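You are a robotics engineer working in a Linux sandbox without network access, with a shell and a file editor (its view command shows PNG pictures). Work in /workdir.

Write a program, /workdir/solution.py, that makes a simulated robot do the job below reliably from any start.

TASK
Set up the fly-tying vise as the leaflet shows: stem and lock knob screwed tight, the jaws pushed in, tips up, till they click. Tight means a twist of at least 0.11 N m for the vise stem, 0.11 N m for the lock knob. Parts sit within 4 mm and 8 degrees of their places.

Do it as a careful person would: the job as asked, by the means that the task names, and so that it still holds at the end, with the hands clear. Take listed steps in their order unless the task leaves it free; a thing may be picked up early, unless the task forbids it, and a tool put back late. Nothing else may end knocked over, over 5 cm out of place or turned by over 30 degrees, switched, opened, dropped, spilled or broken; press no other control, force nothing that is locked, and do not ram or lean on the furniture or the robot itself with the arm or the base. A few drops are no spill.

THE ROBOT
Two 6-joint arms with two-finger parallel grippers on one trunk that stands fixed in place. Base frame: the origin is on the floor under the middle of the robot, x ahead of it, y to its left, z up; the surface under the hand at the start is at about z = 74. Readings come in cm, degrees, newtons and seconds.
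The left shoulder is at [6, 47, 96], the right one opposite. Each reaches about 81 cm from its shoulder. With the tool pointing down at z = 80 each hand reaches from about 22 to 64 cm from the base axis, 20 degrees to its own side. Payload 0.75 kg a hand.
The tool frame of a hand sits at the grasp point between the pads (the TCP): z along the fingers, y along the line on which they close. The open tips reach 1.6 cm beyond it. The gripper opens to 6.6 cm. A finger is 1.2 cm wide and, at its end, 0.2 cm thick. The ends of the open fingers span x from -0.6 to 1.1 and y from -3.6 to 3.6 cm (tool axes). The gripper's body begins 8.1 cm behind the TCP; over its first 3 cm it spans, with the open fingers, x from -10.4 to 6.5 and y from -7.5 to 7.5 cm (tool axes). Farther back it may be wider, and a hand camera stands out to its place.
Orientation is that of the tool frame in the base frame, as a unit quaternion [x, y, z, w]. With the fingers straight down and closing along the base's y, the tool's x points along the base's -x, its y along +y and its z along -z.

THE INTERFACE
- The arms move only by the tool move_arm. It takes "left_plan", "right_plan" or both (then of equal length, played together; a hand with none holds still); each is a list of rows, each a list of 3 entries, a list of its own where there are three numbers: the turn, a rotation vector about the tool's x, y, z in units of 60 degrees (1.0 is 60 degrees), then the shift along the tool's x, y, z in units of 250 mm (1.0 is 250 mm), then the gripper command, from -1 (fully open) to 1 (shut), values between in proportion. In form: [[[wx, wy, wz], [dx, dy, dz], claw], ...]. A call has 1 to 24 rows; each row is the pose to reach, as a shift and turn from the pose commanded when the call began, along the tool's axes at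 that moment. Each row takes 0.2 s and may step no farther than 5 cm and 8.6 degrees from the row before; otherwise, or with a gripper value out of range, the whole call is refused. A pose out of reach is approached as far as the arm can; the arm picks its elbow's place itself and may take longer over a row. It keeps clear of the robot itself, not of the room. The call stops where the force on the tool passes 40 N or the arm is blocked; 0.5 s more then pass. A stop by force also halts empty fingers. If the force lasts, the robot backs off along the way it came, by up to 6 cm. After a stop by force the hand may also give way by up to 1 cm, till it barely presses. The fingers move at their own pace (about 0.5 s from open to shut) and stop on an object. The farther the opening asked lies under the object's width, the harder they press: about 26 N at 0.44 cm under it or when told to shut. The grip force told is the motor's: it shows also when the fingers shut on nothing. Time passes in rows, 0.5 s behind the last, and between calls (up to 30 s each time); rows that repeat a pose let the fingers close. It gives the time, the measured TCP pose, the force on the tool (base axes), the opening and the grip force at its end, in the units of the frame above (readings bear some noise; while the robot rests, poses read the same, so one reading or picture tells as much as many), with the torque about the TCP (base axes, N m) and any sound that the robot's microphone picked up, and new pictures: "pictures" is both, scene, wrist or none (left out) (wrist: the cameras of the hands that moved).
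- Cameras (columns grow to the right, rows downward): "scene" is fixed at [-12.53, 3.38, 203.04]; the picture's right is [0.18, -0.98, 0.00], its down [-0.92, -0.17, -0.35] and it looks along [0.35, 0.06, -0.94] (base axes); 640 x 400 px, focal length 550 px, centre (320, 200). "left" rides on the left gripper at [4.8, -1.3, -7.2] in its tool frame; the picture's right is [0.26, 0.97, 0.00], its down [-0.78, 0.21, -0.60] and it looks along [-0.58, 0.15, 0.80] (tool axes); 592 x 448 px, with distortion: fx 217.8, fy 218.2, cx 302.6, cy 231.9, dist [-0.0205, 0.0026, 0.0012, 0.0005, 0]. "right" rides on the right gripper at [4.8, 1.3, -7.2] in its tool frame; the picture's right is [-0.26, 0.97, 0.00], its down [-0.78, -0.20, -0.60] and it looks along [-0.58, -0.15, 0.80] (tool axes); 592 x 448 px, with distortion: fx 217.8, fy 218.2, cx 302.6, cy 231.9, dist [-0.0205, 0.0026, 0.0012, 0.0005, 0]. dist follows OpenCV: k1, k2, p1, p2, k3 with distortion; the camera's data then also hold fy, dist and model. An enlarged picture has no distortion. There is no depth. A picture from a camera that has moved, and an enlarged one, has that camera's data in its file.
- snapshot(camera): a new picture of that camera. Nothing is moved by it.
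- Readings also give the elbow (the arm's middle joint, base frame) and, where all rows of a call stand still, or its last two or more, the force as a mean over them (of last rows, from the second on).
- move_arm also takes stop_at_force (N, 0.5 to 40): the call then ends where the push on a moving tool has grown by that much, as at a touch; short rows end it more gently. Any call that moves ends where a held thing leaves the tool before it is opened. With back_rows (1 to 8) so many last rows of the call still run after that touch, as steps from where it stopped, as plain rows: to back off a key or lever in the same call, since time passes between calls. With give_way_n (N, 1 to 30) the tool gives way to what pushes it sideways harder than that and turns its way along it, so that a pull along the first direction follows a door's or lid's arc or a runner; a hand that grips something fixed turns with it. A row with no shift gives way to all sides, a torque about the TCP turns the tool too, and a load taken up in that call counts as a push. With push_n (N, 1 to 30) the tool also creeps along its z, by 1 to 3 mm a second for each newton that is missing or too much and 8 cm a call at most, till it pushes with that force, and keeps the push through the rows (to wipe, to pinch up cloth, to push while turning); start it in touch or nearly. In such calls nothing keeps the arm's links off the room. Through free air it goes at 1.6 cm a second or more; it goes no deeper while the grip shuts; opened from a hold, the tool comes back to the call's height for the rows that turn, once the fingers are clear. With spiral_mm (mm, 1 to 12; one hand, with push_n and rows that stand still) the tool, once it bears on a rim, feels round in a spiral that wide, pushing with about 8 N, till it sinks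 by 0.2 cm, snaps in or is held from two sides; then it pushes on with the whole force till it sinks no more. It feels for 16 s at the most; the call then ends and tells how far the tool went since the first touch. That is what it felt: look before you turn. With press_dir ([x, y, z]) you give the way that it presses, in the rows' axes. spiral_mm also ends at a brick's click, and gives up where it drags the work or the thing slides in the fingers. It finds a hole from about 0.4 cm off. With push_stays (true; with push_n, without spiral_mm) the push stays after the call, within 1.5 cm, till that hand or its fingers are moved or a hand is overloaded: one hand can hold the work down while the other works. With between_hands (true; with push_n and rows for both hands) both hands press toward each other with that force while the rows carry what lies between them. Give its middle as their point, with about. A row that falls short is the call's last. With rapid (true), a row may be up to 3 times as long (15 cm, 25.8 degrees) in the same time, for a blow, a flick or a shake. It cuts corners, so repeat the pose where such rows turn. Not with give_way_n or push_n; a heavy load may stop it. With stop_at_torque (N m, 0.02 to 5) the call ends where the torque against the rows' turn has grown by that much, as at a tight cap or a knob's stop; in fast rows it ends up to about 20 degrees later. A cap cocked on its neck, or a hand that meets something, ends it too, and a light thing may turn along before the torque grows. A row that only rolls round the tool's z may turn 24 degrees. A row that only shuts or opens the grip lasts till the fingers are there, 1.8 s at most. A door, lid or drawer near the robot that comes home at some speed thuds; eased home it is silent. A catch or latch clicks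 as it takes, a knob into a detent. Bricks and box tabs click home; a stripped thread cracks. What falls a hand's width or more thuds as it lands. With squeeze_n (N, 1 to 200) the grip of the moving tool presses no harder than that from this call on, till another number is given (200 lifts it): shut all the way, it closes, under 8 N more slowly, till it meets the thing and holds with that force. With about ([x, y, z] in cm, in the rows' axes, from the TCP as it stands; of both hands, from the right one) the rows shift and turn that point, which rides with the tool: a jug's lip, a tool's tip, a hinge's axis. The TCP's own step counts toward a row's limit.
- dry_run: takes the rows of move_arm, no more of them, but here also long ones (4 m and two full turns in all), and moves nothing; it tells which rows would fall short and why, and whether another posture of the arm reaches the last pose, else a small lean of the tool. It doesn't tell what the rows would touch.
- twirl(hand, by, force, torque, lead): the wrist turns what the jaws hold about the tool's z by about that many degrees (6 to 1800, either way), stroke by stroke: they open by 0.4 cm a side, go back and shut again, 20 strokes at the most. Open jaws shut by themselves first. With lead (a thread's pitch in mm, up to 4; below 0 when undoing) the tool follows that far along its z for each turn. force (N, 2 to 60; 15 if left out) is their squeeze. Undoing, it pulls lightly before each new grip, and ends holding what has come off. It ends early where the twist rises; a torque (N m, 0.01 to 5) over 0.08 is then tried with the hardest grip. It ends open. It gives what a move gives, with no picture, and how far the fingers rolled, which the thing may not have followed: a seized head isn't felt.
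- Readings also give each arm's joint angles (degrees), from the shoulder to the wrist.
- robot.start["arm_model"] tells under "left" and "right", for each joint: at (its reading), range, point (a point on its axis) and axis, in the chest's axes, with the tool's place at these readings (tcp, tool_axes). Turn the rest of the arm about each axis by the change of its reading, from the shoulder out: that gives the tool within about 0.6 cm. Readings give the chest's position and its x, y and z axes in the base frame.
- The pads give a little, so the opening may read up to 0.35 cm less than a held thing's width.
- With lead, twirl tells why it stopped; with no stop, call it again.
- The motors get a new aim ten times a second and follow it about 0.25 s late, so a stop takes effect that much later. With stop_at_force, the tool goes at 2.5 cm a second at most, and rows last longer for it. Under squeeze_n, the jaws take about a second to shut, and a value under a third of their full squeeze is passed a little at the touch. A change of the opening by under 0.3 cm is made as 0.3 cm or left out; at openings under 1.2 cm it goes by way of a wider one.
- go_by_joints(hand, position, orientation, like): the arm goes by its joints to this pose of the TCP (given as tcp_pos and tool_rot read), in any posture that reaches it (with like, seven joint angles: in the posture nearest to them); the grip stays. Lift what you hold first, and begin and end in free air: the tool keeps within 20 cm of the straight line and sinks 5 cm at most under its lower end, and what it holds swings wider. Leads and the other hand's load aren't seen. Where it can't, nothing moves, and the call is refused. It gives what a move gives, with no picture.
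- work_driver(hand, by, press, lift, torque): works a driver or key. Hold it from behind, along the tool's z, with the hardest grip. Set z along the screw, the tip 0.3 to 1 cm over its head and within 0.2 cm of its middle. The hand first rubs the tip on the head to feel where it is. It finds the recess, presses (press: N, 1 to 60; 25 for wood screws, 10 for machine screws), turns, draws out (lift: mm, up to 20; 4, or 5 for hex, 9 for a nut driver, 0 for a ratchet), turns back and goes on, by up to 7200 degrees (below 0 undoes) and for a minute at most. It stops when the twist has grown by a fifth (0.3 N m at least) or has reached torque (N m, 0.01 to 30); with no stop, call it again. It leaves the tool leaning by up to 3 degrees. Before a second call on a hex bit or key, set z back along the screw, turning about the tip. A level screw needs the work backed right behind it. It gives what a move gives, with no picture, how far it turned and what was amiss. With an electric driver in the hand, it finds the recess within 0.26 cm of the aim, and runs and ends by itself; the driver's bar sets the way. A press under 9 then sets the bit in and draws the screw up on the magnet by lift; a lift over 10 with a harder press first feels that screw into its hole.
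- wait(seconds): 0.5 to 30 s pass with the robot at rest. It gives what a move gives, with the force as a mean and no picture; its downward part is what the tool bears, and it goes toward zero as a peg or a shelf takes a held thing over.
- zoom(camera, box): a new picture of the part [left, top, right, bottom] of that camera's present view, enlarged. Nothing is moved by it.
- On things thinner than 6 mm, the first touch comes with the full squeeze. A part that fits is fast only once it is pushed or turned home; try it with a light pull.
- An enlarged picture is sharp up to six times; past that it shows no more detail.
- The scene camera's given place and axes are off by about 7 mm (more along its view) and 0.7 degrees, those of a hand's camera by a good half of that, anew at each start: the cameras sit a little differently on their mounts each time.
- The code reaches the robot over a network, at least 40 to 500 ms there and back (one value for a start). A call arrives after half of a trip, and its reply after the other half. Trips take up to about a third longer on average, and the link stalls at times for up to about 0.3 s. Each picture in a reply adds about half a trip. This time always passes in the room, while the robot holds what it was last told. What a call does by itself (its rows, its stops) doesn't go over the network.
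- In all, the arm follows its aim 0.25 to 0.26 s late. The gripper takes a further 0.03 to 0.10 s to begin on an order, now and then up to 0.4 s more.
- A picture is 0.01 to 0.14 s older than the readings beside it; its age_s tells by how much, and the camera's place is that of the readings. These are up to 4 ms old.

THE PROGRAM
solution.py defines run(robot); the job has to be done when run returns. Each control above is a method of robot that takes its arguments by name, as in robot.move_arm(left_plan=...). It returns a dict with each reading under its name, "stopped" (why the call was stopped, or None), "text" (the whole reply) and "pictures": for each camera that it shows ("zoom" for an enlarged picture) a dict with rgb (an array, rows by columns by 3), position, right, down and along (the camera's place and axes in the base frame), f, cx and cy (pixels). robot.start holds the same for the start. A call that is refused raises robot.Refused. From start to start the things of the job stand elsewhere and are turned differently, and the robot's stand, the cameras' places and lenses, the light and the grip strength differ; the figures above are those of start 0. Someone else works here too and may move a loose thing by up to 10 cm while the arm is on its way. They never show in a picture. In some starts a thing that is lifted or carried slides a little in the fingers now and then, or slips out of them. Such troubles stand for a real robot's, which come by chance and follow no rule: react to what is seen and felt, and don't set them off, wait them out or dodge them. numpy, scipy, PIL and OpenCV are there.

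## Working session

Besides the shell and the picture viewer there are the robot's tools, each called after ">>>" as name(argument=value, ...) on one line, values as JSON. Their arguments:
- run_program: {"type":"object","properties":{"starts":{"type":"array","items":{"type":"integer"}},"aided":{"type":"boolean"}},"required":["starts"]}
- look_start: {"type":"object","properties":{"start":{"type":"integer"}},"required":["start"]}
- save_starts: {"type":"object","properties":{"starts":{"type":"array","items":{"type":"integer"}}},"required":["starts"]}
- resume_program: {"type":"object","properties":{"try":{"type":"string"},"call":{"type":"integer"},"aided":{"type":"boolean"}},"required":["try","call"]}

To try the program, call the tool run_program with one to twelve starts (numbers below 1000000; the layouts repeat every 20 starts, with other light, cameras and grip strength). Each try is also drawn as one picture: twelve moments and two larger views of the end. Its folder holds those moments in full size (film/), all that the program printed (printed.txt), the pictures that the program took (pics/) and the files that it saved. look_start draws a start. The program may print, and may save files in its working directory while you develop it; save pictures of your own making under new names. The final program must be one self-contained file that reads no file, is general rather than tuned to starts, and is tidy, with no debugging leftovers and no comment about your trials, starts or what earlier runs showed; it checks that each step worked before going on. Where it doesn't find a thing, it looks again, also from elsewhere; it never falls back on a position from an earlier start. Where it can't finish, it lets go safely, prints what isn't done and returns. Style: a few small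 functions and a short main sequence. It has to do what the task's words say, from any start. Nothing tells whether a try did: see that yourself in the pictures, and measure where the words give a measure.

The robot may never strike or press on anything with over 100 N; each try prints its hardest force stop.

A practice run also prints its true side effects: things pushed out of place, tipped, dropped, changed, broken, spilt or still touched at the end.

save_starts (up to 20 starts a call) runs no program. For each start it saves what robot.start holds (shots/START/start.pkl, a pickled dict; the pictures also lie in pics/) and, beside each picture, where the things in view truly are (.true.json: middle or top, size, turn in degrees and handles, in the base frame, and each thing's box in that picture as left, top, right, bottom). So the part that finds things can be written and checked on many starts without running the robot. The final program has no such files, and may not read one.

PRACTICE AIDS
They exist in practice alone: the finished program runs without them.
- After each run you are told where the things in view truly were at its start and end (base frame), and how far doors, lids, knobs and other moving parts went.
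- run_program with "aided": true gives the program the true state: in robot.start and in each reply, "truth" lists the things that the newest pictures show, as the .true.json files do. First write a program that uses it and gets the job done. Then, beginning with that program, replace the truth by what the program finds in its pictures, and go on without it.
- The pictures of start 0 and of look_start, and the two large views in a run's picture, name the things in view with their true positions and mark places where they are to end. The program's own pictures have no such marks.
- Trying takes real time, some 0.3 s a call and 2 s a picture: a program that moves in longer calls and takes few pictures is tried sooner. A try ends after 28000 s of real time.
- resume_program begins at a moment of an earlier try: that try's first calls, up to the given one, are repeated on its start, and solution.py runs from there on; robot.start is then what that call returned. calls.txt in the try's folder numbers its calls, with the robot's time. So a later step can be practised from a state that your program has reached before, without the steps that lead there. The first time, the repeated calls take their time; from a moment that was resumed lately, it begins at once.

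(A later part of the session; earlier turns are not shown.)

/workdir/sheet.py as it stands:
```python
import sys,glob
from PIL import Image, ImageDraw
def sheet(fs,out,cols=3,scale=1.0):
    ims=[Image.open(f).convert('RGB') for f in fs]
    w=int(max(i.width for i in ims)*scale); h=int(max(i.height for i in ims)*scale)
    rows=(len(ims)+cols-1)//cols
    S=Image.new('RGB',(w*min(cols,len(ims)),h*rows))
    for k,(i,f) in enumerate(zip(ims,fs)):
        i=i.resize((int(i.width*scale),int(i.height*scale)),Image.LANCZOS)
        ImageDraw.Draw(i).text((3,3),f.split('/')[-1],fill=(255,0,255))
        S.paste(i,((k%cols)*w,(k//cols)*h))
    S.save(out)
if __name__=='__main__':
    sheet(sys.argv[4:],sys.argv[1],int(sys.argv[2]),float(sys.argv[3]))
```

```bash
cd /workdir; python3 sheet.py s1.jpg 3 0.6 runs/042_start48/L029_r_stem.jpg runs/042_start48/L033_l_stem.jpg runs/042_start48/L042_r_stem.jpg runs/042_start48/L046_r_stem.jpg runs/042_start53/L029_r_stem.jpg runs/042_start49/L0$(grep -m1 'TROUBLE' runs/042_start49/log.txt | sed 's/\[\([0-9]*\) .*/\1/')_*.jpg; sed -n '/CHECKPOINT stem_1/,/CHECKPOINT stem_in/p' runs/042_start49/log.txt | cut -c1-220 | head -60
```

```text
[18 21s] CHECKPOINT stem_1
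[23 51s] look left pedestal pedestal -0.08 moved [-0.21 -0.08 -0.07  0.57 -0.7  -0.44]
[25 53s] look left pedestal pedestal -0.02 moved [-0.02 -0.16  0.03  0.23 -0.33  0.1 ]
[28 59s] grip pedestal 2.71 [-0.19  0.12  3.28]
[35 69s] look left pedestal pedestal -0.10 moved [ 0.26 -0.05  0.07 -2.35 -0.63 11.76]
[35 69s] pulled [-3.54  2.54  0.  ] [-3.87  2.2   0.  ]  TRUE ped (49.6 19.0 75.4; -86.0)
[39 79s] look right stem stem 0.26 0.21 moved [-0.06  0.07 -0.06  0.82 -0.    1.01]
[39 79s] square [(0.23, 14), (0.26, 15), (0.32, 16), (0.52, -29), (0.43, -6), (0.25, 13)] {'stem': ([50.0, -11.1, 83.8], -75.0, 0)}
[39 79s] plan stem left 1.86 [-0.07  0.25  8.97] tilt 50
[43 88s] look left stem stem 0.24 0.24 |stem board -0.04 moved [ 0.23  0.18 -0.1  -0.32 -0.02 -0.32]
[45 90s] look left stem stem 0.20 0.19 |stem board 0.29 moved [ 0.11  0.01 -0.03 -0.11  0.01 -0.12]
[47 93s] grip stem 1.12 [ 6.88 -0.13  5.91]
[49 95s] look left stem stem 0.22 0.22 |stem board -0.04 moved [-0.06 -0.05  0.11  0.06 -0.83 -0.3 ]
[49 95s] CHECKPOINT stem_2
[51 100s] look right stem  moved [-0.27  0.35 -0.34 -0.2  -0.38 -0.23]
[51 100s] TROUBLE the stem is not where it was
[54 104s] aside stem [ 32.99   3.99  74.05   0.     0.   -45.  ]
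[57 125s] look left stem stem 0.30 0.22 |stem board 0.25 |head 0.22 |sleeve -0.00 |knob 0.09 moved [ 0.09  0.03  0.01  0.01 -0.05  0.32]
[61 132s] look left stem stem 0.23 0.22 |stem board 0.22 |head 0.28 |sleeve -0.06 |knob 0.05 moved [ 0.11 -0.05 -0.01  0.28 -0.24 -0.33]
[68 144s] discover jaws [-0.25, -0.25, -0.1, -0.25, -0.23, -0.25] ('table', array([ 45.52,  50.07,  75.57, -75.74,  58.11, -58.11])) {'jaws': ([45.7, 46.1, 77.2], 87.0, 90)}
[68 144s] discover stem [0.19, -0.07, -0.25, -0.19, -0.14, -0.19, -0.57] ('table', array([33.14,  3.79, 74.1 , -0.41,  0.18,  3.49])) {'stem': ([32.9, 4.0, 82.8], -134.0, 0)}
[68 144s] CHECKPOINT stem_4
[71 155s] look left stem stem 0.52 0.52 0.50 moved [ 0.03  0.09 -0.   -0.09  0.02  0.01]
[71 155s] TROUBLE the stem is not where it was
[80 170s] discover jaws [-0.06, -0.06, -0.03, -0.17, -0.07, -0.22] ('table', array([ 47.87,  42.16,  75.54,   0.  ,   0.  , 105.01])) {'jaws': ([45.7, 46.1, 77.2], 87.0, 90)}
[80 170s] discover stem [0.03, 0.08, -0.12, -0.16, -0.24, -0.24, -0.43] ('table', array([33.32,  3.71, 73.89, -0.51, -0.51, -6.76])) {'stem': ([32.9, 4.0, 82.8], -134.0, 0)}
[100 199s] discover stem [0.26, 0.26, -0.1, -0.11, -0.06, -0.02, -0.94] ('table', array([33.19,  3.83, 73.92, -0.19, -0.05,  3.6 ])) {'stem': ([32.9, 4.0, 82.8], -134.0, 0)}
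[100 199s] CHECKPOINT stem_6
[103 211s] look left stem stem 0.51 0.51 0.52 moved [ 0.01  0.03 -0.03 -0.01 -0.    0.  ]
[103 211s] TROUBLE the stem is not where it was
[112 226s] discover jaws [-0.07, -0.04, -0.03, -0.08, -0.04, -0.25] ('table', array([ 47.53,  41.1 ,  76.53,   0.  ,   0.  , 105.01])) {'jaws': ([45.7, 46.1, 77.2], 87.0, 90)}
[112 226s] discover stem [0.08, 0.11, -0.16, -0.12, -0.15, -0.21, -0.43] ('table', array([ 33.42,   3.67,  73.76,  -0.55,  -0.52, -22.17])) {'stem': ([32.9, 4.0, 82.8], -134.0, 0)}
[132 255s] discover stem [0.26, 0.27, -0.01, -0.23, -0.02, -0.03, -0.92] ('table', array([33.22,  3.79, 73.91, -0.67, -0.05, -1.18])) {'stem': ([32.9, 4.0, 82.8], -134.0, 0)}
[132 255s] CHECKPOINT stem_8
[135 266s] look left stem stem 0.49 0.52 0.48 moved [ 0.03  0.01 -0.05  0.02  0.01  0.01]
[135 266s] TROUBLE the stem is not where it was
[144 281s] discover jaws [-0.04, -0.15, -0.05, -0.18, -0.12, -0.03] ('table', array([48.05, 42.2 , 75.48, 61.53, 80.19, 80.19])) {'jaws': ([45.7, 46.1, 77.2], 87.0, 90)}
[144 281s] discover stem [0.07, 0.15, -0.16, -0.18, -0.1, -0.05, -0.43] ('table', array([ 33.38,   3.75,  73.87,  -0.23,  -0.47, -36.19])) {'stem': ([32.9, 4.0, 82.8], -134.0, 0)}
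[144 281s] CHECKPOINT stem_10
[147 292s] look left stem stem 0.27 0.23 moved [ 0.22  0.21 -0.02  3.84  0.31  3.84]
[147 292s] square [(0.22, -44), (0.25, -43), (0.5, -11), (0.53, 4), (0.53, 19), (0.23, 45)] {'stem': ([32.9, 4.0, 82.8], -134.0, 0)}
[147 292s] plan stem left 0.50 [ 0.04 -0.16  6.61] tilt 34
[150 299s] look left stem stem 0.23 0.20 |stem board 0.29 |head 0.32 |sleeve 0.02 |knob 0.09 moved [ 0.06 -0.3   0.01  0.39 -0.03 -0.72]
[152 302s] look left stem stem 0.20 0.21 |stem board 0.28 |head 0.23 |sleeve 0.13 |knob 0.08 moved [ 0.03 -0.08 -0.03  0.15 -0.17  0.18]
[154 305s] grip stem 1.09 [ 4.03 -0.05  5.22]
[156 306s] look left stem stem 0.19 0.23 |stem board 0.22 |head 0.23 |sleeve -0.08 |knob 0.07 moved [ 0.09 -0.13 -0.06  1.07  0.77 -0.8 ]
[156 306s] CHECKPOINT stem_11
[159 317s] look right stem stem 0.23 0.19 moved [ 0.25  0.04 -0.11  0.42  0.09 -0.25]
[159 317s] square [(0.23, -4), (0.23, -3), (0.21, -2)] {'stem': ([50.0, 14.8, 88.3], -3.0, 1)}
[161 321s] look right stem stem 0.36 0.33 0.33 |pedestal 0.46 0.48 0.48 |jaws board 0.40 |jaws 0.67 |dish 0.28 |cradle 0.22 moved [-0.33 -0.23 -0.07  0.2  -0.28 -0.01]
[162 321s] look left stem stem 0.25 0.21 |pedestal 0.10 |jaws board 0.30 |cradle 0.33 moved [ 0.02 -0.   -0.04 -0.14 -0.2  -0.15]
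[164 325s] look left stem stem 0.22 0.25 |pedestal 0.02 moved [ 0.01 -0.01  0.01  0.09 -0.21 -0.04]
[165 325s] look right stem stem 0.24 0.24 |pedestal 0.44 0.38 0.39 moved [ 0.08  0.15 -0.13  0.48  0.21  0.09]
[165 325s] backed stem [-0.02 -0.14  1.44  0.18  0.49  0.03] [ 0.  -0.5 -0.6]
[167 330s] look left stem stem 0.23 0.23 |pedestal -0.03 moved [-0.03 -0.01  0.02  0.04 -0.08  0.06]
[168 330s] look right stem stem 0.21 0.20 |pedestal 0.55 0.54 0.51 moved [-0.    0.11  0.03 -0.06 -0.   -0.27]
[168 330s] peck stem [-0.01  0.01  0.01  0.05 -0.05  0.08] sunk 0.49 trim [0. 0. 0.] [2.2, -1.7, 5.0]  TRUE ped (49.6 19.0 75.4; -86.0) stem [-0.    0.08 11.1 ] yaw -97 tilt 0
[168 330s] CHECKPOINT stem_in
[171 337s] CHECKPOINT stem_12
[174 342s] look right stem stem 0.20 0.20 moved [-0.08 -0.02  0.13  0.37  0.86  0.12]
```

View /workdir/s1.jpg

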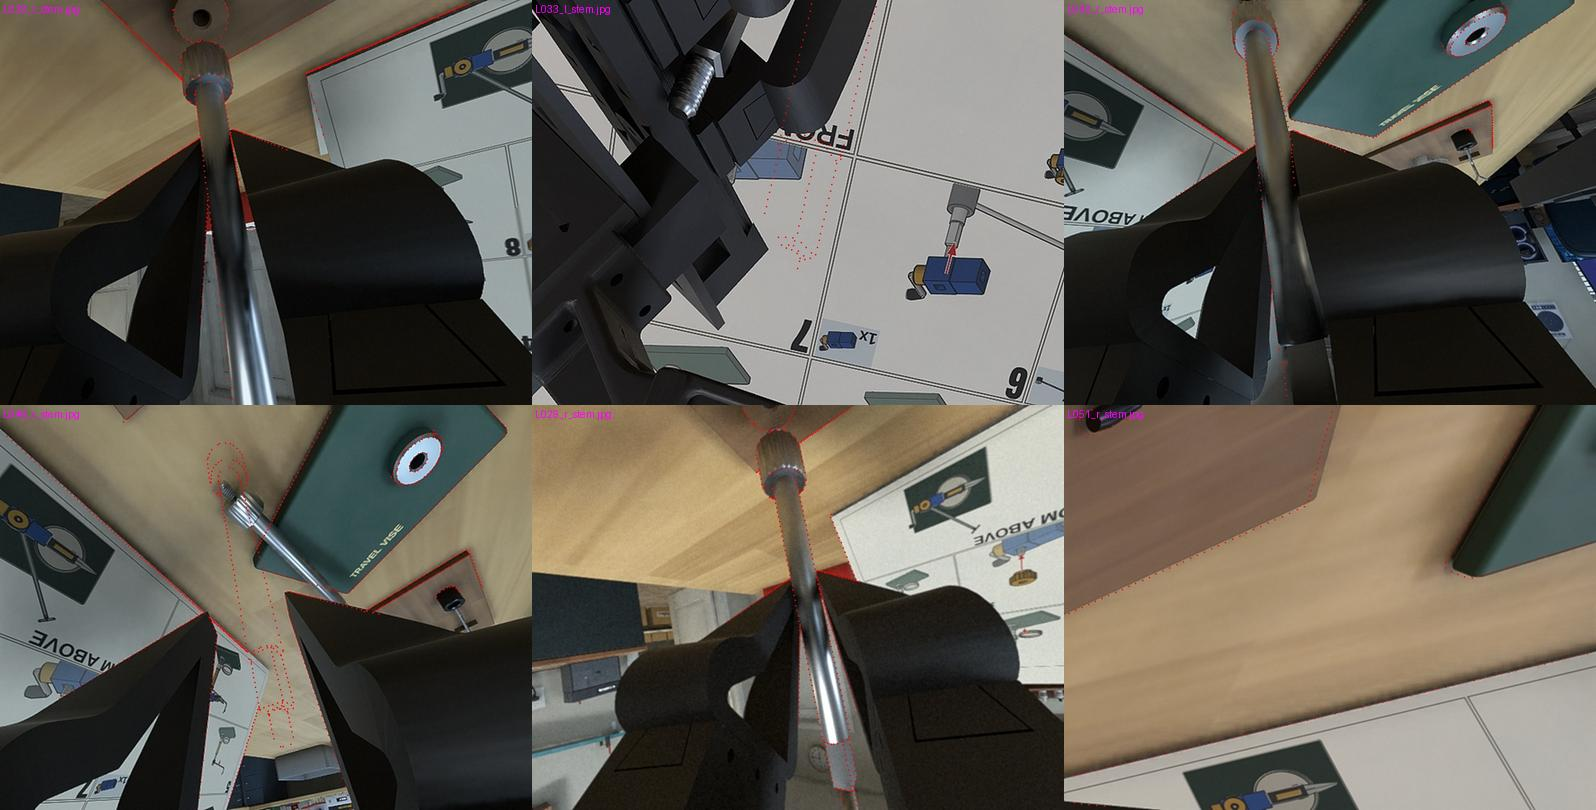

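```bash
cd /workdir; sed -n '/CHECKPOINT knob_1/,$p' runs/042_start44/log.txt | cut -c1-250 | head -60
```

```text
[299 482s] CHECKPOINT knob_1
[299 482s] plan knob right 1.41 [ 0.14 -0.25  2.13] tilt 24
[303 491s] look right knob knob 0.53 0.51 0.45 |stem board 0.50 moved [-0.03  0.   -0.05  0.03 -0.03  0.03]
[303 491s] TROUBLE the knob is not where it was
[311 500s] discover jaws [0.03, -0.1, 0.04, -0.05, -0.07, -0.13] ('table', array([ 86.36, -30.91,  74.83,  72.61,  65.62,  64.27])) {'jaws': ([49.2, 32.1, 77.2], 105.0, 90)}
[311 500s] discover knob [0.48, 0.02, 0.04, -0.21, -0.07, -0.01, -0.16] ('table', array([ 39.69, -24.33,  73.98,   6.41,  -5.93,   0.26])) {'knob': ([39.0, -24.5, 75.0], 76.0, 28)}
[311 500s] CHECKPOINT knob_3
[311 500s] plan knob right 2.35 [0.17 0.63 1.97] tilt -24
[314 508s] look right knob knob 0.50 0.46 0.55 |stem board 0.08 moved [-0.01 -0.22  0.02  0.09 -0.03 -0.18]
[314 508s] TROUBLE the knob is not where it was
[324 518s] discover pedestal [0.05, 0.12, -0.1, 0.03, 0.03, -0.08] ('table', array([ 44.88,   3.92,  74.01,  -0.  ,  -0.  , 164.95])) {'pedestal': ([40.4, 4.5, 75.4], 165.0, 0)}
[324 518s] discover jaws board [-0.09, -0.08, -0.08, -0.06, -0.08, -0.08] ('table', array([ 92.6 , -46.27,  74.06,   0.  ,   0.  ,  75.01])) {'jaws board': ([43.7, 29.7, 74.9], -61.0, 0)}
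[324 518s] discover jaws [-0.04, 0.03, -0.04, -0.03, -0.05, -0.03] ('table', array([ 53.57,  32.7 ,  75.67,   0.88,   0.22, 125.29])) {'jaws': ([49.2, 32.1, 77.2], 105.0, 90)}
[324 518s] discover knob [0.6, 0.16, -0.01, -0.08, -0.16, 0.05, -0.17] ('table', array([ 39.49, -23.92,  73.99,  17.83,  -1.9 ,   8.47])) {'knob': ([39.0, -24.5, 75.0], 76.0, 28)}
[324 518s] CHECKPOINT knob_5
[324 518s] plan knob right 1.63 [0.07 0.28 2.13] tilt 24
[328 531s] look right knob knob 0.16 0.11 |stem board 0.12 moved [-0.24  0.16 -0.36  4.85  8.26 -4.19]
[330 533s] look right knob knob 0.04 |stem board 0.14 moved [-0.01 -0.01 -0.11  0.49  0.36  0.07]
[332 535s] grip knob 2.27 [0.58 0.09 1.83]
[334 536s] look right knob knob 0.06 |stem board -0.09 moved [-0.02 -0.01 -0.09  0.07  0.17  0.05]
[334 536s] CHECKPOINT knob_6
[337 546s] look left knob knob 0.53 0.38 0.28 |head 1.13 1.17 0.78 |stem board 0.45 |cradle 0.98 |sleeve 1.35 moved [ 0.2  -0.07  0.25 -1.59  7.43  1.58]
[338 546s] look right knob knob 0.28 0.09 |head 1.11 1.08 1.04 1.13 |pedestal 0.53 0.36 0.46 |stem board 0.19 |jaws board 0.33 |jaws 0.52 |dish 1.06 |cradle 1.05 |sleeve 1.31 |stem 0.94 moved [ 0.12 -0.07 -0.04  2.09  6.55 -0.94]
[340 550s] look right knob knob 0.08 |head 1.13 1.20 1.19 moved [ 0.   -0.   -0.01  0.42 -0.02  0.26]
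[341 550s] look left knob knob 0.19 0.18 |head 1.18 1.29 moved [ 0.18 -0.06 -0.61 -0.23 -1.7   0.48]
[341 550s] backed knob [ 0.12 -0.28  1.84  0.36  1.27 -0.41] [0.  0.7 0.7]
[345 558s] look right knob knob 0.05 |head 1.14 1.17 1.25 moved [ 0.    0.   -0.   -0.18 -0.12 -0.14]
[346 558s] look left knob knob 0.15 0.14 |head 1.15 1.10 0.81 moved [-0.21  0.05 -0.09  0.1  -0.34  0.09]
[346 558s] peck knob [ 0.12  0.31 -0.45  0.75 -0.26  0.04] sunk -1.00 trim [0. 0. 0.] [1.3, 2.0, -0.1]  TRUE ped (40.4 4.5 75.4; 165.0) knob [ 7.64 -0.06 19.2 ] yaw -117 tilt 1
[348 561s] look right knob knob 0.06 |head 1.16 1.30 1.21 moved [-0.    0.   -0.    0.01 -0.08  0.17]
[349 561s] look left knob knob 0.14 0.14 |head 1.14 1.22 moved [-0.11 -0.01 -0.16  0.11 -0.01  0.22]
[349 561s] backed knob [-0.05 -0.03  1.06  0.17  0.18 -0.17] [-3.8 -3.3 -2.2]
[351 566s] look right knob knob 0.06 |head 1.16 1.15 1.26 moved [-0.    0.    0.    0.04 -0.06  0.25]
[352 566s] look left knob knob 0.15 0.15 |head 1.15 1.12 0.86 moved [-0.01  0.03  0.03  0.11 -0.12 -0.09]
[352 566s] peck knob [ 0.1   0.05 -0.08  0.53 -0.42 -0.48] sunk 0.35 trim [-0.04 -0.11  0.  ] [-1.0, -0.7, 0.7]  TRUE ped (40.4 4.5 75.4; 165.0) knob [ 7.68  0.16 19.6 ] yaw -117 tilt 1
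[352 566s] CHECKPOINT knob_in
[354 569s]    ! move_arm None ['heard: thud']
[355 570s] CHECKPOINT knob_7
[358 577s] look right knob knob 0.81 0.81 0.83 |head 0.85 0.76 0.65 moved [-0.07 -0.01  0.02  0.02 -0.03  0.09]
[358 577s] TROUBLE the knob has not stayed in its seat
[364 588s] look left pedestal pedestal 0.21 0.24 0.97 |stem 0.89 0.71 0.25 moved [ 1.86 -2.38 -0.07  2.13  1.94  0.11]
[365 588s] look right pedestal pedestal 0.54 0.54 0.60 |stem 0.84 0.83 0.65 moved [ 0.06  0.09 -0.05 -0.07  0.05 -0.01]
[365 588s] discover knob [-0.48] ('pedestal', array([ 44.9 ,   3.91,  93.22,   0.27,   0.02, 161.01])) {'knob': ([40.7, 4.1, 79.7], -64.0, 179)}
[369 596s] look left pedestal pedestal 0.20 0.23 |stem 0.71 0.73 0.47 moved [-0.24 -0.08  0.24  0.21 -0.13  0.32]
[370 596s] look right pedestal pedestal 0.19 0.21 |stem 1.01 0.82 0.53 moved [-0.4   0.15  0.   -0.2  -0.25 -0.07]
[370 596s] discover knob [-0.5] ('pedestal', array([ 44.89,   3.77,  93.21,   0.27,   0.02, 160.74])) {'knob': ([40.7, 4.1, 79.7], -64.0, 179)}
[374 605s] look left pedestal pedestal 0.32 0.31 |stem 0.80 0.76 0.92 moved [ 0.03 -0.12 -0.04 -0.09  0.14  0.13]
[375 605s] look right pedestal pedestal 0.53 0.53 0.54 |stem 0.90 0.77 0.54 moved [ 0.09  0.09 -0.06 -0.06  0.07 -0.02]
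[375 605s] discover knob [-0.49] ('pedestal', array([ 44.76,   3.68,  93.21,   0.27,   0.02, 160.71])) {'knob': ([40.7, 4.1, 79.7], -64.0, 179)}
[383 619s] discover knob [-0.17, -0.14, -0.17, -0.1, -0.1, -0.21, -0.71] ('table', array([ 30.92, -10.61,  74.57,  39.77, -11.33,  -1.9 ])) {'knob': ([40.7, 4.1, 79.7], -64.0, 179)}
[404 644s] discover knob [-0.12, -0.7, -0.57, -0.21, -0.65, -0.17, -0.73] ('table', array([  41.57,   12.95,   75.28, -110.41,   29.58,  110.41])) {'knob': ([40.7, 4.1, 79.7], -64.0, 179)}
[424 670s] discover knob [-0.06, -0.59, -0.73, -0.22, -0.02, -0.05, -0.5] ('table', array([40.16, -8.56, 76.09, -0.  , 90.01, -0.  ])) {'knob': ([40.7, 4.1, 79.7], -64.0, 179)}
[444 694s] discover knob [-0.9, -0.48, -0.54, -0.46, -0.03, -0.07, -0.6] ('table', array([ 74.83,  30.57,  75.3 ,  46.73,  80.93, -46.73])) {'knob': ([40.7, 4.1, 79.7], -64.0, 179)}
[444 694s] TROUBLE not found: knob
[466 720s] discover knob [-0.62, -0.18, -0.11, -0.25, -0.1, -0.08, -0.7] ('table', array([  36.56,   15.46,   75.3 , -127.29,    0.  ,  127.29])) {'knob': ([40.7, 4.1, 79.7], -64.0, 179)}
[486 746s] discover knob [-0.85, -0.67, -0.49, -0.04, -0.04, -0.68, -0.5] ('table', array([ 40.23,  12.5 ,  75.31,  35.18,  84.93, -35.18])) {'knob': ([40.7, 4.1, 79.7], -64.0, 179)}
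[506 771s] discover knob [-0.5, -0.46, -0.06, -0.47, -0.13, -0.14, -0.63] ('table', array([ 36.49,  -8.42,  76.12, -69.29,  69.29,  69.29])) {'knob': ([40.7, 4.1, 79.7], -64.0, 179)}
[506 771s] TROUBLE not found: knob
[528 797s] discover knob [-0.78, -0.25, -0.77, -0.09, -0.21, -0.15, -0.73] ('table', array([  40.89,   14.02,   75.32, -119.28,   15.7 ,  119.28])) {'knob': ([40.7, 4.1, 79.7], -64.0, 179)}
[548 822s] discover knob [-0.16, -0.08, -0.06, -0.16, -0.19, -0.16, -0.5] ('table', array([  43.73,   19.25,   76.12, -110.41,   29.58,  110.41])) {'knob': ([40.7, 4.1, 79.7], -64.0, 179)}
```

```bash
cd /workdir; for s in 47 51; do echo == $s; grep -B7 -A2 -m2 'grip on the cradle missed' runs/042_start$s/log.txt | cut -c1-230; grep 'review\|END' runs/042_start$s/log.txt | cut -c1-420; done; for s in 40 49; do echo == $s;  grep 'review\|END\|laid dish\|laid cradle' runs/042_start$s/log.txt | cut -c1-420; done
```

```text
== 47
[439 710s] discover cradle [0.41, 0.43, 0.33, 0.06] ('pedestal', array([ 45.22,  17.04,  87.14,  -2.31,   2.6 , 103.52])) {'cradle': ([43.0, 23.6, 89.3], -76.0, 2)}
[439 710s] review True [array([ 0.  ,  0.02,  0.09,  0.12,  0.37, -2.37]), array([  0.04,   0.02,   0.09,   0.91,   2.9 , -14.31])]  TRUE ped (40.5 18.5 75.4; -12.0) dish [ 3.73 -0.16  5.6 ] yaw 178 tilt 0 cradle [ 2.61 -5.51 15.3
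[439 710s] CHECKPOINT cradle_1
[439 710s] plan cradle left 2.04 [ 6.82 -0.02  1.18] tilt 28
[443 722s] look left cradle cradle 0.38 0.36 0.39 |pedestal 0.00 |stem board 0.18 |jaws 0.15 |dish 0.02 |sleeve 0.25 |stem 0.52 moved [ 0.17 -0.06 -0.   -0.72  0.43  0.01]
[445 725s] look left cradle cradle 0.37 0.39 0.35 |pedestal -0.05 |stem board 0.16 |head 0.08 |dish -0.03 |sleeve -0.04 |stem 0.69 moved [ 0.07 -0.07 -0.03  0.16  0.12  0.06]
[447 729s] grip cradle 0.07 [-5.7   0.28  3.65]
[447 729s] TROUBLE the grip on the cradle missed
[454 738s] look left pedestal pedestal -0.06 moved [-0.03 -0.23  0.04  0.26  0.07  0.05]
[455 738s] look right pedestal pedestal -0.03 0.00 |stem 0.53 0.52 0.40 moved [-0.08 -0.05  0.05 -0.12 -0.57  0.11]
[455 738s] discover cradle [0.52, 0.49, 0.37, 0.32] ('pedestal', array([ 45.15,  17.01,  87.11,  -2.32,   2.75, 102.95])) {'cradle': ([43.0, 23.6, 89.3], -77.0, 2)}
[455 738s] CHECKPOINT cradle_3
[455 738s] plan cradle left 2.04 [ 6.82 -0.02  1.18] tilt 28
[459 749s] look left cradle cradle 0.35 0.34 0.30 |pedestal -0.07 |stem board 0.18 |head 0.16 |jaws 0.16 |dish 0.00 |sleeve -0.07 |stem 0.60 moved [ 0.21 -0.03 -0.11 -0.55  0.41 -0.08]
[461 751s] look left cradle cradle 0.37 0.37 0.37 |pedestal -0.02 |stem board 0.14 |head 0.03 |dish -0.05 |sleeve -0.05 moved [ 0.05  0.   -0.09  0.09 -0.13 -0.15]
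[463 755s] grip cradle 0.04 [-5.85  0.32  3.65]
[463 755s] TROUBLE the grip on the cradle missed
[471 765s] look left pedestal pedestal -0.04 moved [ 0.05 -0.26  0.11  0.31  0.03  0.09]
[472 765s] look right pedestal pedestal -0.04 -0.02 |stem 0.55 0.40 0.44 moved [-0.05  0.01  0.   -0.14 -0.35  0.11]
[439 710s] review True [array([ 0.  ,  0.02,  0.09,  0.12,  0.37, -2.37]), array([  0.04,   0.02,   0.09,   0.91,   2.9 , -14.31])]  TRUE ped (40.5 18.5 75.4; -12.0) dish [ 3.73 -0.16  5.6 ] yaw 178 tilt 0 cradle [ 2.61 -5.51 15.3 ] yaw 116 tilt 2
[544 888s] review True [array([-0.01, -0.02, -0.03,  0.03,  0.16, -1.67]), array([-0.01, -0.  , -0.03,  0.52,  2.5 , -0.97])]  TRUE ped (40.5 18.5 75.4; -12.0) dish [ 3.71 -0.06  5.6 ] yaw 178 tilt 0 cradle [ 3.78 -4.75 15.3 ] yaw 129 tilt 2
[546 898s] END  TRUE ped (40.5 18.5 75.4; -12.0) stem [-0.1   0.05 10.6 ] yaw 71 tilt 0 dish [ 3.71 -0.06  5.6 ] yaw 178 tilt 0 sleeve [-0.    0.07  9.9 ] yaw 108 tilt 0 cradle [ 3.78 -4.75 15.3 ] yaw 129 tilt 2 head [-0.87 -1.14 17.4 ] yaw -22 tilt 90 knob [ 0.02 -0.03 19.3 ] yaw -157 tilt 0 jaws [ 5.87 -2.06 18.  ] yaw 68 tilt 90
== 51
[625 1135s] laid dish [ 0.03 -0.05  0.04 -0.04  0.46  2.06]  TRUE ped (42.4 6.2 75.4; 35.0) dish [3.75 0.17 5.6 ] yaw -178 tilt 0
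[625 1135s] CHECKPOINT dish_2
[625 1135s] CHECKPOINT cradle_1
[625 1135s] plan cradle left 2.32 [ 2.82 -0.08  1.12] tilt 76
[629 1149s] look left cradle cradle 0.27 0.27 |pedestal 0.13 |stem board 0.14 |head 0.23 |jaws 0.32 |dish -0.00 |sleeve -0.18 |knob 0.17 |stem 0.68 moved [-0.58  0.54 -1.97 -0.6  -0.53  0.24]
[631 1152s] look left cradle cradle 0.27 0.24 |pedestal 0.40 |stem board 0.15 |head 0.05 |jaws 0.12 |dish 0.03 |sleeve -0.07 |stem 0.65 moved [ 0.08 -0.03 -0.    0.08  0.09  0.04]
[633 1156s] grip cradle 0.06 [-2.28  1.1   1.33]
[633 1156s] TROUBLE the grip on the cradle missed
[640 1168s] look left pedestal pedestal 0.07 0.51 |stem 0.52 0.31 moved [-0.44  0.12 -0.54 -0.29 -0.16  0.42]
[641 1168s] look right pedestal pedestal 0.21 0.19 |stem 0.44 0.42 0.50 moved [-0.11  0.01 -0.04 -0.45 -0.15  0.06]
[641 1168s] discover cradle [0.22, 0.22, 0.19, -0.14] ('pedestal', array([ 45.76,   8.21,  86.56,  -0.63,  -1.82, 157.78])) {'cradle': ([40.0, 10.7, 89.3], -22.0, 2)}
[641 1168s] CHECKPOINT cradle_3
[641 1168s] plan cradle left 2.31 [ 2.82 -0.08  1.12] tilt 76
[645 1182s] look left cradle cradle 0.31 0.28 |pedestal 0.08 |stem board 0.15 |head 0.05 |jaws 0.19 |dish 0.00 |sleeve -0.10 |knob 0.13 |stem 0.59 moved [-0.07 -0.5  -0.14  0.97  0.59  1.76]
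[647 1185s] look left cradle cradle 0.26 0.25 |pedestal 0.18 |stem board 0.13 |head 0.05 |jaws 0.06 |dish -0.02 |sleeve -0.10 |stem 0.54 moved [ 0.01  0.04  0.05  0.14 -0.43 -0.01]
[649 1189s] grip cradle 0.06 [-2.33  1.08  1.36]
[649 1189s] TROUBLE the grip on the cradle missed
[656 1202s] look left pedestal pedestal 0.11 |stem 0.79 moved [ 0.07 -0.12 -0.16  0.08  0.1   0.13]
[657 1202s] look right pedestal pedestal 0.22 0.23 |stem 0.57 0.58 0.57 moved [-0.25  0.15  0.08 -0.48 -0.26 -0.11]
[602 1088s] review True [array([-0.01,  0.02, -0.04, -0.2 , -0.05, -8.81]), array([-0.04, -0.04,  0.01, -0.14,  1.99, -8.42])]  TRUE ped (42.4 6.2 75.4; 35.0) dish [ 3.74 -0.55  5.6 ] yaw 172 tilt 0 cradle [ 3.19 -5.17 15.3 ] yaw 122 tilt 2
[715 1324s] review True [array([-0.01,  0.02, -0.04, -0.15, -0.01,  1.71]), array([-0.07, -0.01, -0.04, -1.26,  2.19,  0.31])]  TRUE ped (42.4 6.2 75.4; 35.0) dish [3.75 0.17 5.6 ] yaw -178 tilt 0 cradle [ 4.03 -4.66 15.3 ] yaw 131 tilt 2
[717 1335s] END  TRUE ped (42.4 6.2 75.4; 35.0) stem [-0.02  0.01 10.6 ] yaw -17 tilt 0 dish [3.75 0.17 5.6 ] yaw -178 tilt 0 sleeve [-0.02  0.01  9.9 ] yaw 70 tilt 0 cradle [ 4.03 -4.66 15.3 ] yaw 131 tilt 2 head [-0.74 -1.2  17.4 ] yaw -22 tilt 90 knob [ 0.06 -0.05 19.3 ] yaw 80 tilt 0 jaws [ 5.98 -1.88 18.  ] yaw 69 tilt 90
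== 40
[152 247s] laid dish [-0.04 -0.05  0.03 -0.38  2.56  0.8 ]  TRUE ped (41.8 15.6 75.4; 6.0) dish [ 3.69 -0.07  5.5 ] yaw -179 tilt 2
[217 359s] laid cradle [-0.03  0.02  0.04 -1.4   1.58 -0.53]  TRUE ped (41.8 15.6 75.4; 6.0) cradle [ 3.8  -4.81 15.3 ] yaw 129 tilt 2
[453 771s] review True [array([ 0.02,  0.01, -0.01,  0.22, -0.25, -5.29]), array([-0.  ,  0.04, -0.06,  1.28,  2.15, -4.64])]  TRUE ped (41.9 15.6 75.4; 6.0) dish [ 3.76 -0.38  5.6 ] yaw 175 tilt 0 cradle [ 3.57 -5.08 15.3 ] yaw 125 tilt 2
[499 864s] END  TRUE ped (41.9 15.6 75.4; 6.0) stem [ 0.07 -0.09 10.6 ] yaw 89 tilt 0 dish [ 3.76 -0.38  5.6 ] yaw 175 tilt 0 sleeve [ 0.07 -0.09  9.9 ] yaw 34 tilt 180 cradle [ 3.57 -5.08 15.3 ] yaw 125 tilt 2 head [-0.38 -1.45 17.4 ] yaw -26 tilt 90 knob [ 0.07 -0.09 19.3 ] yaw 46 tilt 0 jaws [ 6.19 -0.23 18.  ] yaw 87 tilt 90
== 49
[284 533s] laid dish [-0.02 -0.02  0.04 -0.85  2.1   0.39]  TRUE ped (49.3 18.8 75.4; -88.0) dish [3.8  0.01 5.5 ] yaw -180 tilt 2
[348 655s] laid cradle [-0.05  0.05 -0.   -1.07  2.23  0.51]  TRUE ped (49.3 18.8 75.4; -88.0) cradle [ 4.04 -4.6  15.3 ] yaw 130 tilt 2
[554 1013s] review True [array([-0.01,  0.01,  0.03, -0.08,  0.54, -4.97]), array([-0.03,  0.04,  0.13, -1.04,  2.32, -3.34])]  TRUE ped (49.2 18.8 75.4; -89.0) dish [ 3.69 -0.29  5.6 ] yaw 175 tilt 0 cradle [ 3.61 -4.89 15.4 ] yaw 126 tilt 2
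[556 1022s] END  TRUE ped (49.2 18.8 75.4; -89.0) stem [ 0.    0.07 10.6 ] yaw -93 tilt 0 dish [ 3.69 -0.29  5.6 ] yaw 175 tilt 0 sleeve [-0.   -0.03  9.9 ] yaw 12 tilt 0 cradle [ 3.61 -4.89 15.4 ] yaw 126 tilt 2 head [-0.52 -1.32 17.4 ] yaw 11 tilt 90 knob [ 0.    0.07 19.3 ] yaw -132 tilt 0 jaws [ 6.19 -0.44 18.  ] yaw 83 tilt 90
```

```bash
cd /workdir; for s in 47 51; do echo == $s; grep -E ' turn |idle|straddle|tight|hand yaw|laid head' runs/042_start$s/log.txt | sed "s/'pedestal'/p/; s/, 0)}//g" | cut -c1-200 ; done
```

```text
== 47
[59 101s] straddle [ 0.04 -0.01  0.15  0.1   0.04 -0.04] [ 0.01 -0.   -0.02  0.03 -0.14  0.63]  TRUE ped (40.3 18.4 75.4; -10.0) stem [-0.08  0.09 11.1 ] yaw 83 tilt 0
[64 106s] idle 0.04
[72 117s] turn 278 twist 0.05 lag -0.8 gap 0.76 z 92.93 [44.87 17.22 92.93] [0.13] {'stem': ([44.3, 17.6, 85.0], -18.0 {p: ([40.3, 18.4, 75.4], -10.0
[78 128s] turn 548 twist 0.02 lag -0.8 gap 0.76 z 92.72 [44.8  17.33 92.93] [-0.16] {'stem': ([44.4, 17.6, 84.9], 73.0 {p: ([40.5, 18.5, 75.4], -12.0
[85 142s] turn 818 twist 0.04 lag -0.8 gap 0.76 z 92.88 [44.84 17.3  92.93] [-0.04] {'stem': ([44.4, 17.7, 84.8], 163.0 {p: ([40.5, 18.5, 75.4], -12.0
[91 152s] turn 1088 twist 0.02 lag -0.5 gap 0.76 z 92.66 [44.8  17.32 92.93] [-0.] {'stem': ([44.4, 17.7, 84.7], -108.0 {p: ([40.5, 18.5, 75.4], -12.0
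[98 166s] turn 1357 twist 0.05 lag -0.7 gap 0.76 z 92.71 [44.81 17.32 92.93] [0.03] {'stem': ([44.4, 17.7, 84.6], -18.0 {p: ([40.5, 18.5, 75.4], -12.0
[105 176s] turn 1370 twist 0.03 lag -0.5 gap 0.76 z 92.77 [44.84 17.32 92.93] [0.03] {'stem': ([44.4, 17.7, 84.6], -31.0 {p: ([40.5, 18.5, 75.4], -12.0
[111 182s] turn 1384 twist 0.05 lag -0.7 gap 0.76 z 92.76 [44.83 17.33 92.93] [0.04] {'stem': ([44.4, 17.7, 84.6], -45.0 {p: ([40.5, 18.5, 75.4], -12.0
[112 183s] turn 1398 twist 0.06 lag -0.5 gap 0.76 z 92.77 [44.83 17.33 92.93] [0.04] {'stem': ([44.4, 17.7, 84.6], -59.0 {p: ([40.5, 18.5, 75.4], -12.0
[113 184s] turn 1412 twist 0.02 lag -0.5 gap 0.76 z 92.76 [44.83 17.32 92.93] [0.04] {'stem': ([44.4, 17.7, 84.6], -73.0 {p: ([40.5, 18.5, 75.4], -12.0
[114 185s] turn 1426 twist 0.08 lag -0.5 gap 0.76 z 92.76 [44.83 17.32 92.93] [0.04] {'stem': ([44.4, 17.7, 84.6], -87.0 {p: ([40.5, 18.5, 75.4], -12.0
[115 186s] turn 1440 twist 0.10 lag -0.7 gap 0.76 z 92.75 [44.83 17.32 92.93] [0.04] {'stem': ([44.4, 17.7, 84.6], -101.0 {p: ([40.5, 18.5, 75.4], -12.0
[116 187s] turn 1454 twist 0.22 lag -0.9 gap 0.76 z 92.75 [44.84 17.33 92.93] [0.04] {'stem': ([44.4, 17.7, 84.6], -114.0 {p: ([40.5, 18.5, 75.4], -12.0
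[117 188s] turn 1458 twist 0.21 lag -0.7 gap 0.76 z 92.75 [44.84 17.33 92.93] [0.03] {'stem': ([44.4, 17.7, 84.6], -117.0 {p: ([40.5, 18.5, 75.4], -12.0
[118 188s] hand yaw -16.9
[124 197s] tight stem False True [ -0.01   0.01   1.8   -0.01   0.04 -15.32]  TRUE ped (40.5 18.5 75.4; -12.0) stem [ 0.02 -0.03 10.6 ] yaw 75 tilt 0 head [ 3.8 20.2  1.9] yaw -80 tilt 90 dish [ 17.82
[248 406s] laid head [ 0.06 -0.04 -0.07  1.39  2.1   0.96]  TRUE ped (40.5 18.5 75.4; -12.0) head [-0.65 -1.19 17.4 ] yaw -28 tilt 91
[291 481s] straddle [ 0.04  0.12  0.1   0.26  0.21 -0.07] [ 0.12 -0.03 -0.01  0.69  0.17  0.29]  TRUE ped (40.5 18.5 75.4; -12.0) knob [ 0.02 -0.03 19.9 ] yaw -133 tilt 0
[296 486s] idle 0.04
[303 497s] turn 262 twist 0.03 lag -0.6 gap 2.34 z 94.94 [44.97 17.22 94.81] [-0.09] {'knob': ([44.4, 17.7, 93.8], 135.0 {p: ([40.5, 18.5, 75.4], -12.0
[309 508s] turn 532 twist 0.06 lag -0.3 gap 2.34 z 94.75 [44.94 17.22 94.81] [0.04] {'knob': ([44.4, 17.7, 93.7], -132.0 {p: ([40.5, 18.5, 75.4], -12.0
[316 521s] turn 801 twist 0.04 lag -1.0 gap 2.27 z 94.56 [44.96 17.25 94.81] [-0.13] {'knob': ([44.4, 17.7, 93.6], -35.0 {p: ([40.5, 18.5, 75.4], -12.0
[323 534s] turn 1071 twist 0.04 lag -0.6 gap 2.27 z 94.98 [44.96 17.25 94.81] [-0.02] {'knob': ([44.4, 17.7, 93.6], 56.0 {p: ([40.5, 18.5, 75.4], -12.0
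[329 545s] turn 1340 twist 0.05 lag -0.6 gap 2.27 z 94.97 [44.94 17.26 94.81] [0.03] {'knob': ([44.4, 17.7, 93.5], 147.0 {p: ([40.5, 18.5, 75.4], -12.0
[335 556s] turn 1609 twist 0.04 lag -0.9 gap 2.27 z 94.97 [44.93 17.23 94.81] [0.02] {'knob': ([44.4, 17.7, 93.4], -123.0 {p: ([40.5, 18.5, 75.4], -12.0
[341 566s] turn 1879 twist 0.06 lag -0.7 gap 2.30 z 94.95 [44.93 17.24 94.81] [0.05] {'knob': ([44.4, 17.7, 93.3], -33.0 {p: ([40.5, 18.5, 75.4], -12.0
[347 577s] turn 2090 twist 0.04 lag -0.7 gap 2.27 z 94.96 [44.94 17.24 94.81] [0.] {'knob': ([44.4, 17.7, 93.3], 117.0 {p: ([40.5, 18.5, 75.4], -12.0
[353 584s] turn 2104 twist 0.06 lag -0.7 gap 2.23 z 94.97 [44.94 17.24 94.81] [0.02] {'knob': ([44.4, 17.7, 93.3], 102.0 {p: ([40.5, 18.5, 75.4], -12.0
[354 585s] turn 2118 twist 0.02 lag -0.5 gap 2.23 z 94.97 [44.94 17.24 94.81] [0.02] {'knob': ([44.4, 17.7, 93.3], 88.0 {p: ([40.5, 18.5, 75.4], -12.0
[355 586s] turn 2132 twist 0.06 lag -0.6 gap 2.23 z 94.96 [44.94 17.23 94.81] [0.02] {'knob': ([44.4, 17.7, 93.3], 74.0 {p: ([40.5, 18.5, 75.4], -12.0
[356 586s] turn 2146 twist 0.05 lag -0.4 gap 2.23 z 94.97 [44.94 17.24 94.81] [0.02] {'knob': ([44.4, 17.7, 93.3], 60.0 {p: ([40.5, 18.5, 75.4], -12.0
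[357 587s] turn 2160 twist 0.05 lag -0.5 gap 2.23 z 94.97 [44.94 17.23 94.81] [0.02] {'knob': ([44.4, 17.7, 93.3], 46.0 {p: ([40.5, 18.5, 75.4], -12.0
[358 588s] turn 2174 twist 0.07 lag -0.5 gap 2.23 z 94.97 [44.94 17.24 94.81] [0.01] {'knob': ([44.4, 17.7, 93.3], 32.0 {p: ([40.5, 18.5, 75.4], -12.0
[359 589s] turn 2188 twist 0.20 lag -0.8 gap 2.23 z 94.96 [44.94 17.23 94.81] [0.01] {'knob': ([44.4, 17.7, 93.3], 18.0 {p: ([40.5, 18.5, 75.4], -12.0
[360 590s] turn 2192 twist 0.22 lag -0.8 gap 2.23 z 94.96 [44.95 17.24 94.81] [-0.] {'knob': ([44.4, 17.7, 93.3], 15.0 {p: ([40.5, 18.5, 75.4], -12.0
[361 591s] turn 2196 twist 0.23 lag -0.5 gap 2.23 z 94.96 [44.94 17.24 94.81] [-0.02] {'knob': ([44.4, 17.7, 93.3], 12.0 {p: ([40.5, 18.5, 75.4], -12.0
[362 592s] hand yaw 37.6
[368 601s] tight knob False True [ 0.01 -0.01 18.55  0.01  0.01 37.83]  TRUE ped (40.5 18.5 75.4; -12.0) knob [ 0.02 -0.03 19.3 ] yaw -156 tilt 0 head [-0.75 -1.21 17.4 ] yaw -42 tilt 90 dish [ 3.71 -
== 51
[62 118s] straddle [-0.14  0.21 -0.15  0.42  0.46 -0.04] [ 0.01  0.02 -0.01 -0.01  0.04  2.2 ]  TRUE ped (42.3 6.2 75.4; 36.0) stem [-0.08 -0.   11.1 ] yaw -4 tilt 0
[67 123s] idle 0.03
[76 137s] turn 245 twist 0.05 lag -0.6 gap 0.75 z 92.92 [45.47  8.51 93.01] [-0.07] {'stem': ([45.6, 8.6, 85.0], -27.0 {p: ([42.3, 6.2, 75.4], 36.0
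[82 148s] turn 514 twist 0.02 lag -0.6 gap 0.74 z 93.00 [45.52  8.47 93.01] [0.03] {'stem': ([45.6, 8.5, 84.9], 63.0 {p: ([42.3, 6.2, 75.4], 36.0
[88 160s] turn 784 twist 0.07 lag -0.7 gap 0.77 z 92.99 [45.56  8.49 93.01] [-0.] {'stem': ([45.6, 8.6, 84.8], 153.0 {p: ([42.3, 6.2, 75.4], 36.0
[95 174s] turn 1053 twist -0.02 lag -0.6 gap 0.74 z 92.86 [45.51  8.48 93.01] [0.03] {'stem': ([45.6, 8.5, 84.8], -118.0 {p: ([42.3, 6.2, 75.4], 36.0
[101 185s] turn 1322 twist 0.06 lag -0.7 gap 0.74 z 92.89 [45.55  8.47 93.01] [-0.04] {'stem': ([45.6, 8.5, 84.7], -27.0 {p: ([42.3, 6.2, 75.4], 36.0
[107 195s] turn 1370 twist 0.03 lag -0.4 gap 0.75 z 93.05 [45.51  8.52 93.01] [0.04] {'stem': ([45.5, 8.6, 84.6], -76.0 {p: ([42.3, 6.2, 75.4], 36.0
[113 201s] turn 1384 twist 0.08 lag -0.7 gap 0.72 z 93.11 [45.51  8.5  93.01] [0.05] {'stem': ([45.6, 8.6, 84.6], -90.0 {p: ([42.3, 6.2, 75.4], 36.0
[114 202s] turn 1398 twist 0.08 lag -0.5 gap 0.72 z 93.10 [45.51  8.49 93.01] [0.07] {'stem': ([45.6, 8.6, 84.6], -104.0 {p: ([42.3, 6.2, 75.4], 36.0
[115 203s] turn 1412 twist 0.03 lag -0.4 gap 0.72 z 93.10 [45.52  8.5  93.01] [0.05] {'stem': ([45.6, 8.6, 84.6], -118.0 {p: ([42.3, 6.2, 75.4], 36.0
[116 204s] turn 1426 twist 0.04 lag -0.6 gap 0.72 z 93.10 [45.52  8.5  93.01] [0.05] {'stem': ([45.6, 8.6, 84.6], -132.0 {p: ([42.3, 6.2, 75.4], 36.0
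[117 205s] turn 1440 twist 0.12 lag -0.8 gap 0.72 z 93.10 [45.52  8.5  93.01] [0.05] {'stem': ([45.6, 8.6, 84.6], -145.0 {p: ([42.3, 6.2, 75.4], 36.0
[118 206s] turn 1444 twist 0.17 lag -0.4 gap 0.72 z 93.09 [45.53  8.51 93.01] [0.05] {'stem': ([45.6, 8.6, 84.6], -149.0 {p: ([42.3, 6.2, 75.4], 36.0
[119 207s] turn 1448 twist 0.21 lag -0.7 gap 0.72 z 93.09 [45.53  8.51 93.01] [0.05] {'stem': ([45.6, 8.6, 84.6], -153.0 {p: ([42.3, 6.2, 75.4], 36.0
[120 208s] turn 1452 twist 0.21 lag -0.7 gap 0.72 z 93.09 [45.53  8.51 93.01] [0.04] {'stem': ([45.6, 8.6, 84.6], -156.0 {p: ([42.3, 6.2, 75.4], 36.0
[121 209s] hand yaw -11.3
[127 218s] tight stem False True [ -0.     0.     1.79   0.04   0.02 -12.79]  TRUE ped (42.3 6.2 75.4; 36.0) stem [-0.08 -0.   10.6 ] yaw -12 tilt 0 head [15.42 13.33  1.9 ] yaw -135 tilt 90 dish [-16
[412 753s] laid head [-0.02  0.05 -0.11  1.7   0.58  0.05]  TRUE ped (42.4 6.2 75.4; 35.0) head [-0.66 -1.25 17.4 ] yaw -25 tilt 90
[445 810s] straddle [ 0.01  0.02 -0.14 -0.05 -0.04  0.27] [ 0.02  0.1  -0.06  0.35  0.76 -0.21]  TRUE ped (42.4 6.2 75.4; 35.0) knob [-0.02  0.01 19.9 ] yaw 165 tilt 0
[450 815s] idle 0.03
[456 825s] turn 232 twist 0.05 lag -1.0 gap 2.19 z 94.25 [45.63  8.17 94.84] [-0.09] {'knob': ([45.6, 8.5, 93.8], 150.0 {p: ([42.4, 6.2, 75.4], 35.0
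[463 839s] turn 502 twist 0.06 lag -1.0 gap 2.34 z 94.69 [45.67  8.15 94.84] [-0.] {'knob': ([45.7, 8.5, 93.7], -119.0 {p: ([42.4, 6.2, 75.4], 35.0
[471 855s] turn 772 twist 0.00 lag -0.6 gap 2.37 z 94.91 [45.64  8.16 94.84] [-0.03] {'knob': ([45.7, 8.5, 93.7], -26.0 {p: ([42.4, 6.2, 75.4], 35.0
[477 867s] turn 1042 twist 0.02 lag -0.9 gap 2.27 z 94.82 [45.61  8.17 94.84] [0.] {'knob': ([45.7, 8.5, 93.6], 77.0 {p: ([42.4, 6.2, 75.4], 35.0
[483 879s] turn 1312 twist 0.03 lag -0.7 gap 2.29 z 94.65 [45.55  8.2  94.84] [-0.] {'knob': ([45.7, 8.5, 93.5], 168.0 {p: ([42.4, 6.2, 75.4], 35.0
[489 891s] turn 1581 twist 0.05 lag -0.8 gap 2.27 z 94.76 [45.61  8.17 94.84] [0.] {'knob': ([45.6, 8.5, 93.4], -101.0 {p: ([42.4, 6.2, 75.4], 35.0
[497 908s] turn 1850 twist 0.00 lag -0.7 gap 2.27 z 94.74 [45.64  8.16 94.84] [-0.1] {'knob': ([45.7, 8.5, 93.4], -11.0 {p: ([42.4, 6.2, 75.4], 35.0
[503 919s] turn 2090 twist 0.06 lag -0.7 gap 2.29 z 94.79 [45.67  8.05 94.84] [0.08] {'knob': ([45.7, 8.4, 93.3], 108.0 {p: ([42.4, 6.2, 75.4], 35.0
[513 935s] turn 2104 twist 0.07 lag -0.7 gap 2.22 z 94.98 [45.67  8.15 94.84] [0.09] {'knob': ([45.7, 8.5, 93.3], 94.0 {p: ([42.4, 6.2, 75.4], 35.0
[514 936s] turn 2118 twist 0.05 lag -0.6 gap 2.22 z 94.98 [45.67  8.15 94.84] [0.1] {'knob': ([45.7, 8.5, 93.3], 80.0 {p: ([42.4, 6.2, 75.4], 35.0
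[515 937s] turn 2132 twist 0.05 lag -0.8 gap 2.22 z 94.99 [45.66  8.14 94.84] [0.08] {'knob': ([45.7, 8.5, 93.3], 66.0 {p: ([42.4, 6.2, 75.4], 35.0
[516 938s] turn 2146 twist 0.05 lag -0.8 gap 2.22 z 94.99 [45.65  8.13 94.84] [0.08] {'knob': ([45.7, 8.5, 93.3], 52.0 {p: ([42.4, 6.2, 75.4], 35.0
[517 939s] turn 2160 twist 0.05 lag -0.7 gap 2.22 z 94.98 [45.65  8.13 94.84] [0.09] {'knob': ([45.7, 8.5, 93.3], 38.0 {p: ([42.4, 6.2, 75.4], 35.0
[518 940s] turn 2174 twist 0.06 lag -0.6 gap 2.22 z 94.98 [45.63  8.13 94.84] [0.09] {'knob': ([45.7, 8.5, 93.3], 24.0 {p: ([42.4, 6.2, 75.4], 35.0
[519 941s] turn 2188 twist 0.08 lag -0.6 gap 2.22 z 94.95 [45.63  8.13 94.84] [0.1] {'knob': ([45.7, 8.5, 93.3], 10.0 {p: ([42.4, 6.2, 75.4], 35.0
[520 942s] turn 2202 twist 0.07 lag -0.6 gap 2.22 z 94.95 [45.64  8.12 94.84] [0.12] {'knob': ([45.7, 8.5, 93.3], -5.0 {p: ([42.4, 6.2, 75.4], 35.0
[521 943s] turn 2216 twist 0.09 lag -0.5 gap 2.22 z 94.94 [45.65  8.12 94.84] [0.11] {'knob': ([45.7, 8.5, 93.3], -19.0 {p: ([42.4, 6.2, 75.4], 35.0
[522 944s] turn 2230 twist 0.05 lag -0.8 gap 2.22 z 94.94 [45.64  8.13 94.84] [0.11] {'knob': ([45.7, 8.5, 93.3], -32.0 {p: ([42.4, 6.2, 75.4], 35.0
[523 945s] turn 2244 twist 0.08 lag -0.5 gap 2.22 z 94.95 [45.63  8.14 94.84] [0.14] {'knob': ([45.7, 8.5, 93.3], -47.0 {p: ([42.4, 6.2, 75.4], 35.0
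[524 946s] turn 2258 twist 0.22 lag -1.1 gap 2.22 z 94.94 [45.63  8.13 94.84] [0.12] {'knob': ([45.7, 8.5, 93.3], -60.0 {p: ([42.4, 6.2, 75.4], 35.0
[525 947s] turn 2262 twist 0.22 lag -0.6 gap 2.22 z 94.94 [45.63  8.15 94.84] [0.12] {'knob': ([45.7, 8.5, 93.3], -64.0 {p: ([42.4, 6.2, 75.4], 35.0
[526 948s] hand yaw -24.0
[533 961s] tight knob False True [  0.     0.    18.54   0.01   0.01 -25.17]  TRUE ped (42.4 6.2 75.4; 35.0) knob [-0.02  0.01 19.3 ] yaw 80 tilt 0 head [-0.74 -1.2  17.4 ] yaw -48 tilt 90 dish [ 3.71
```

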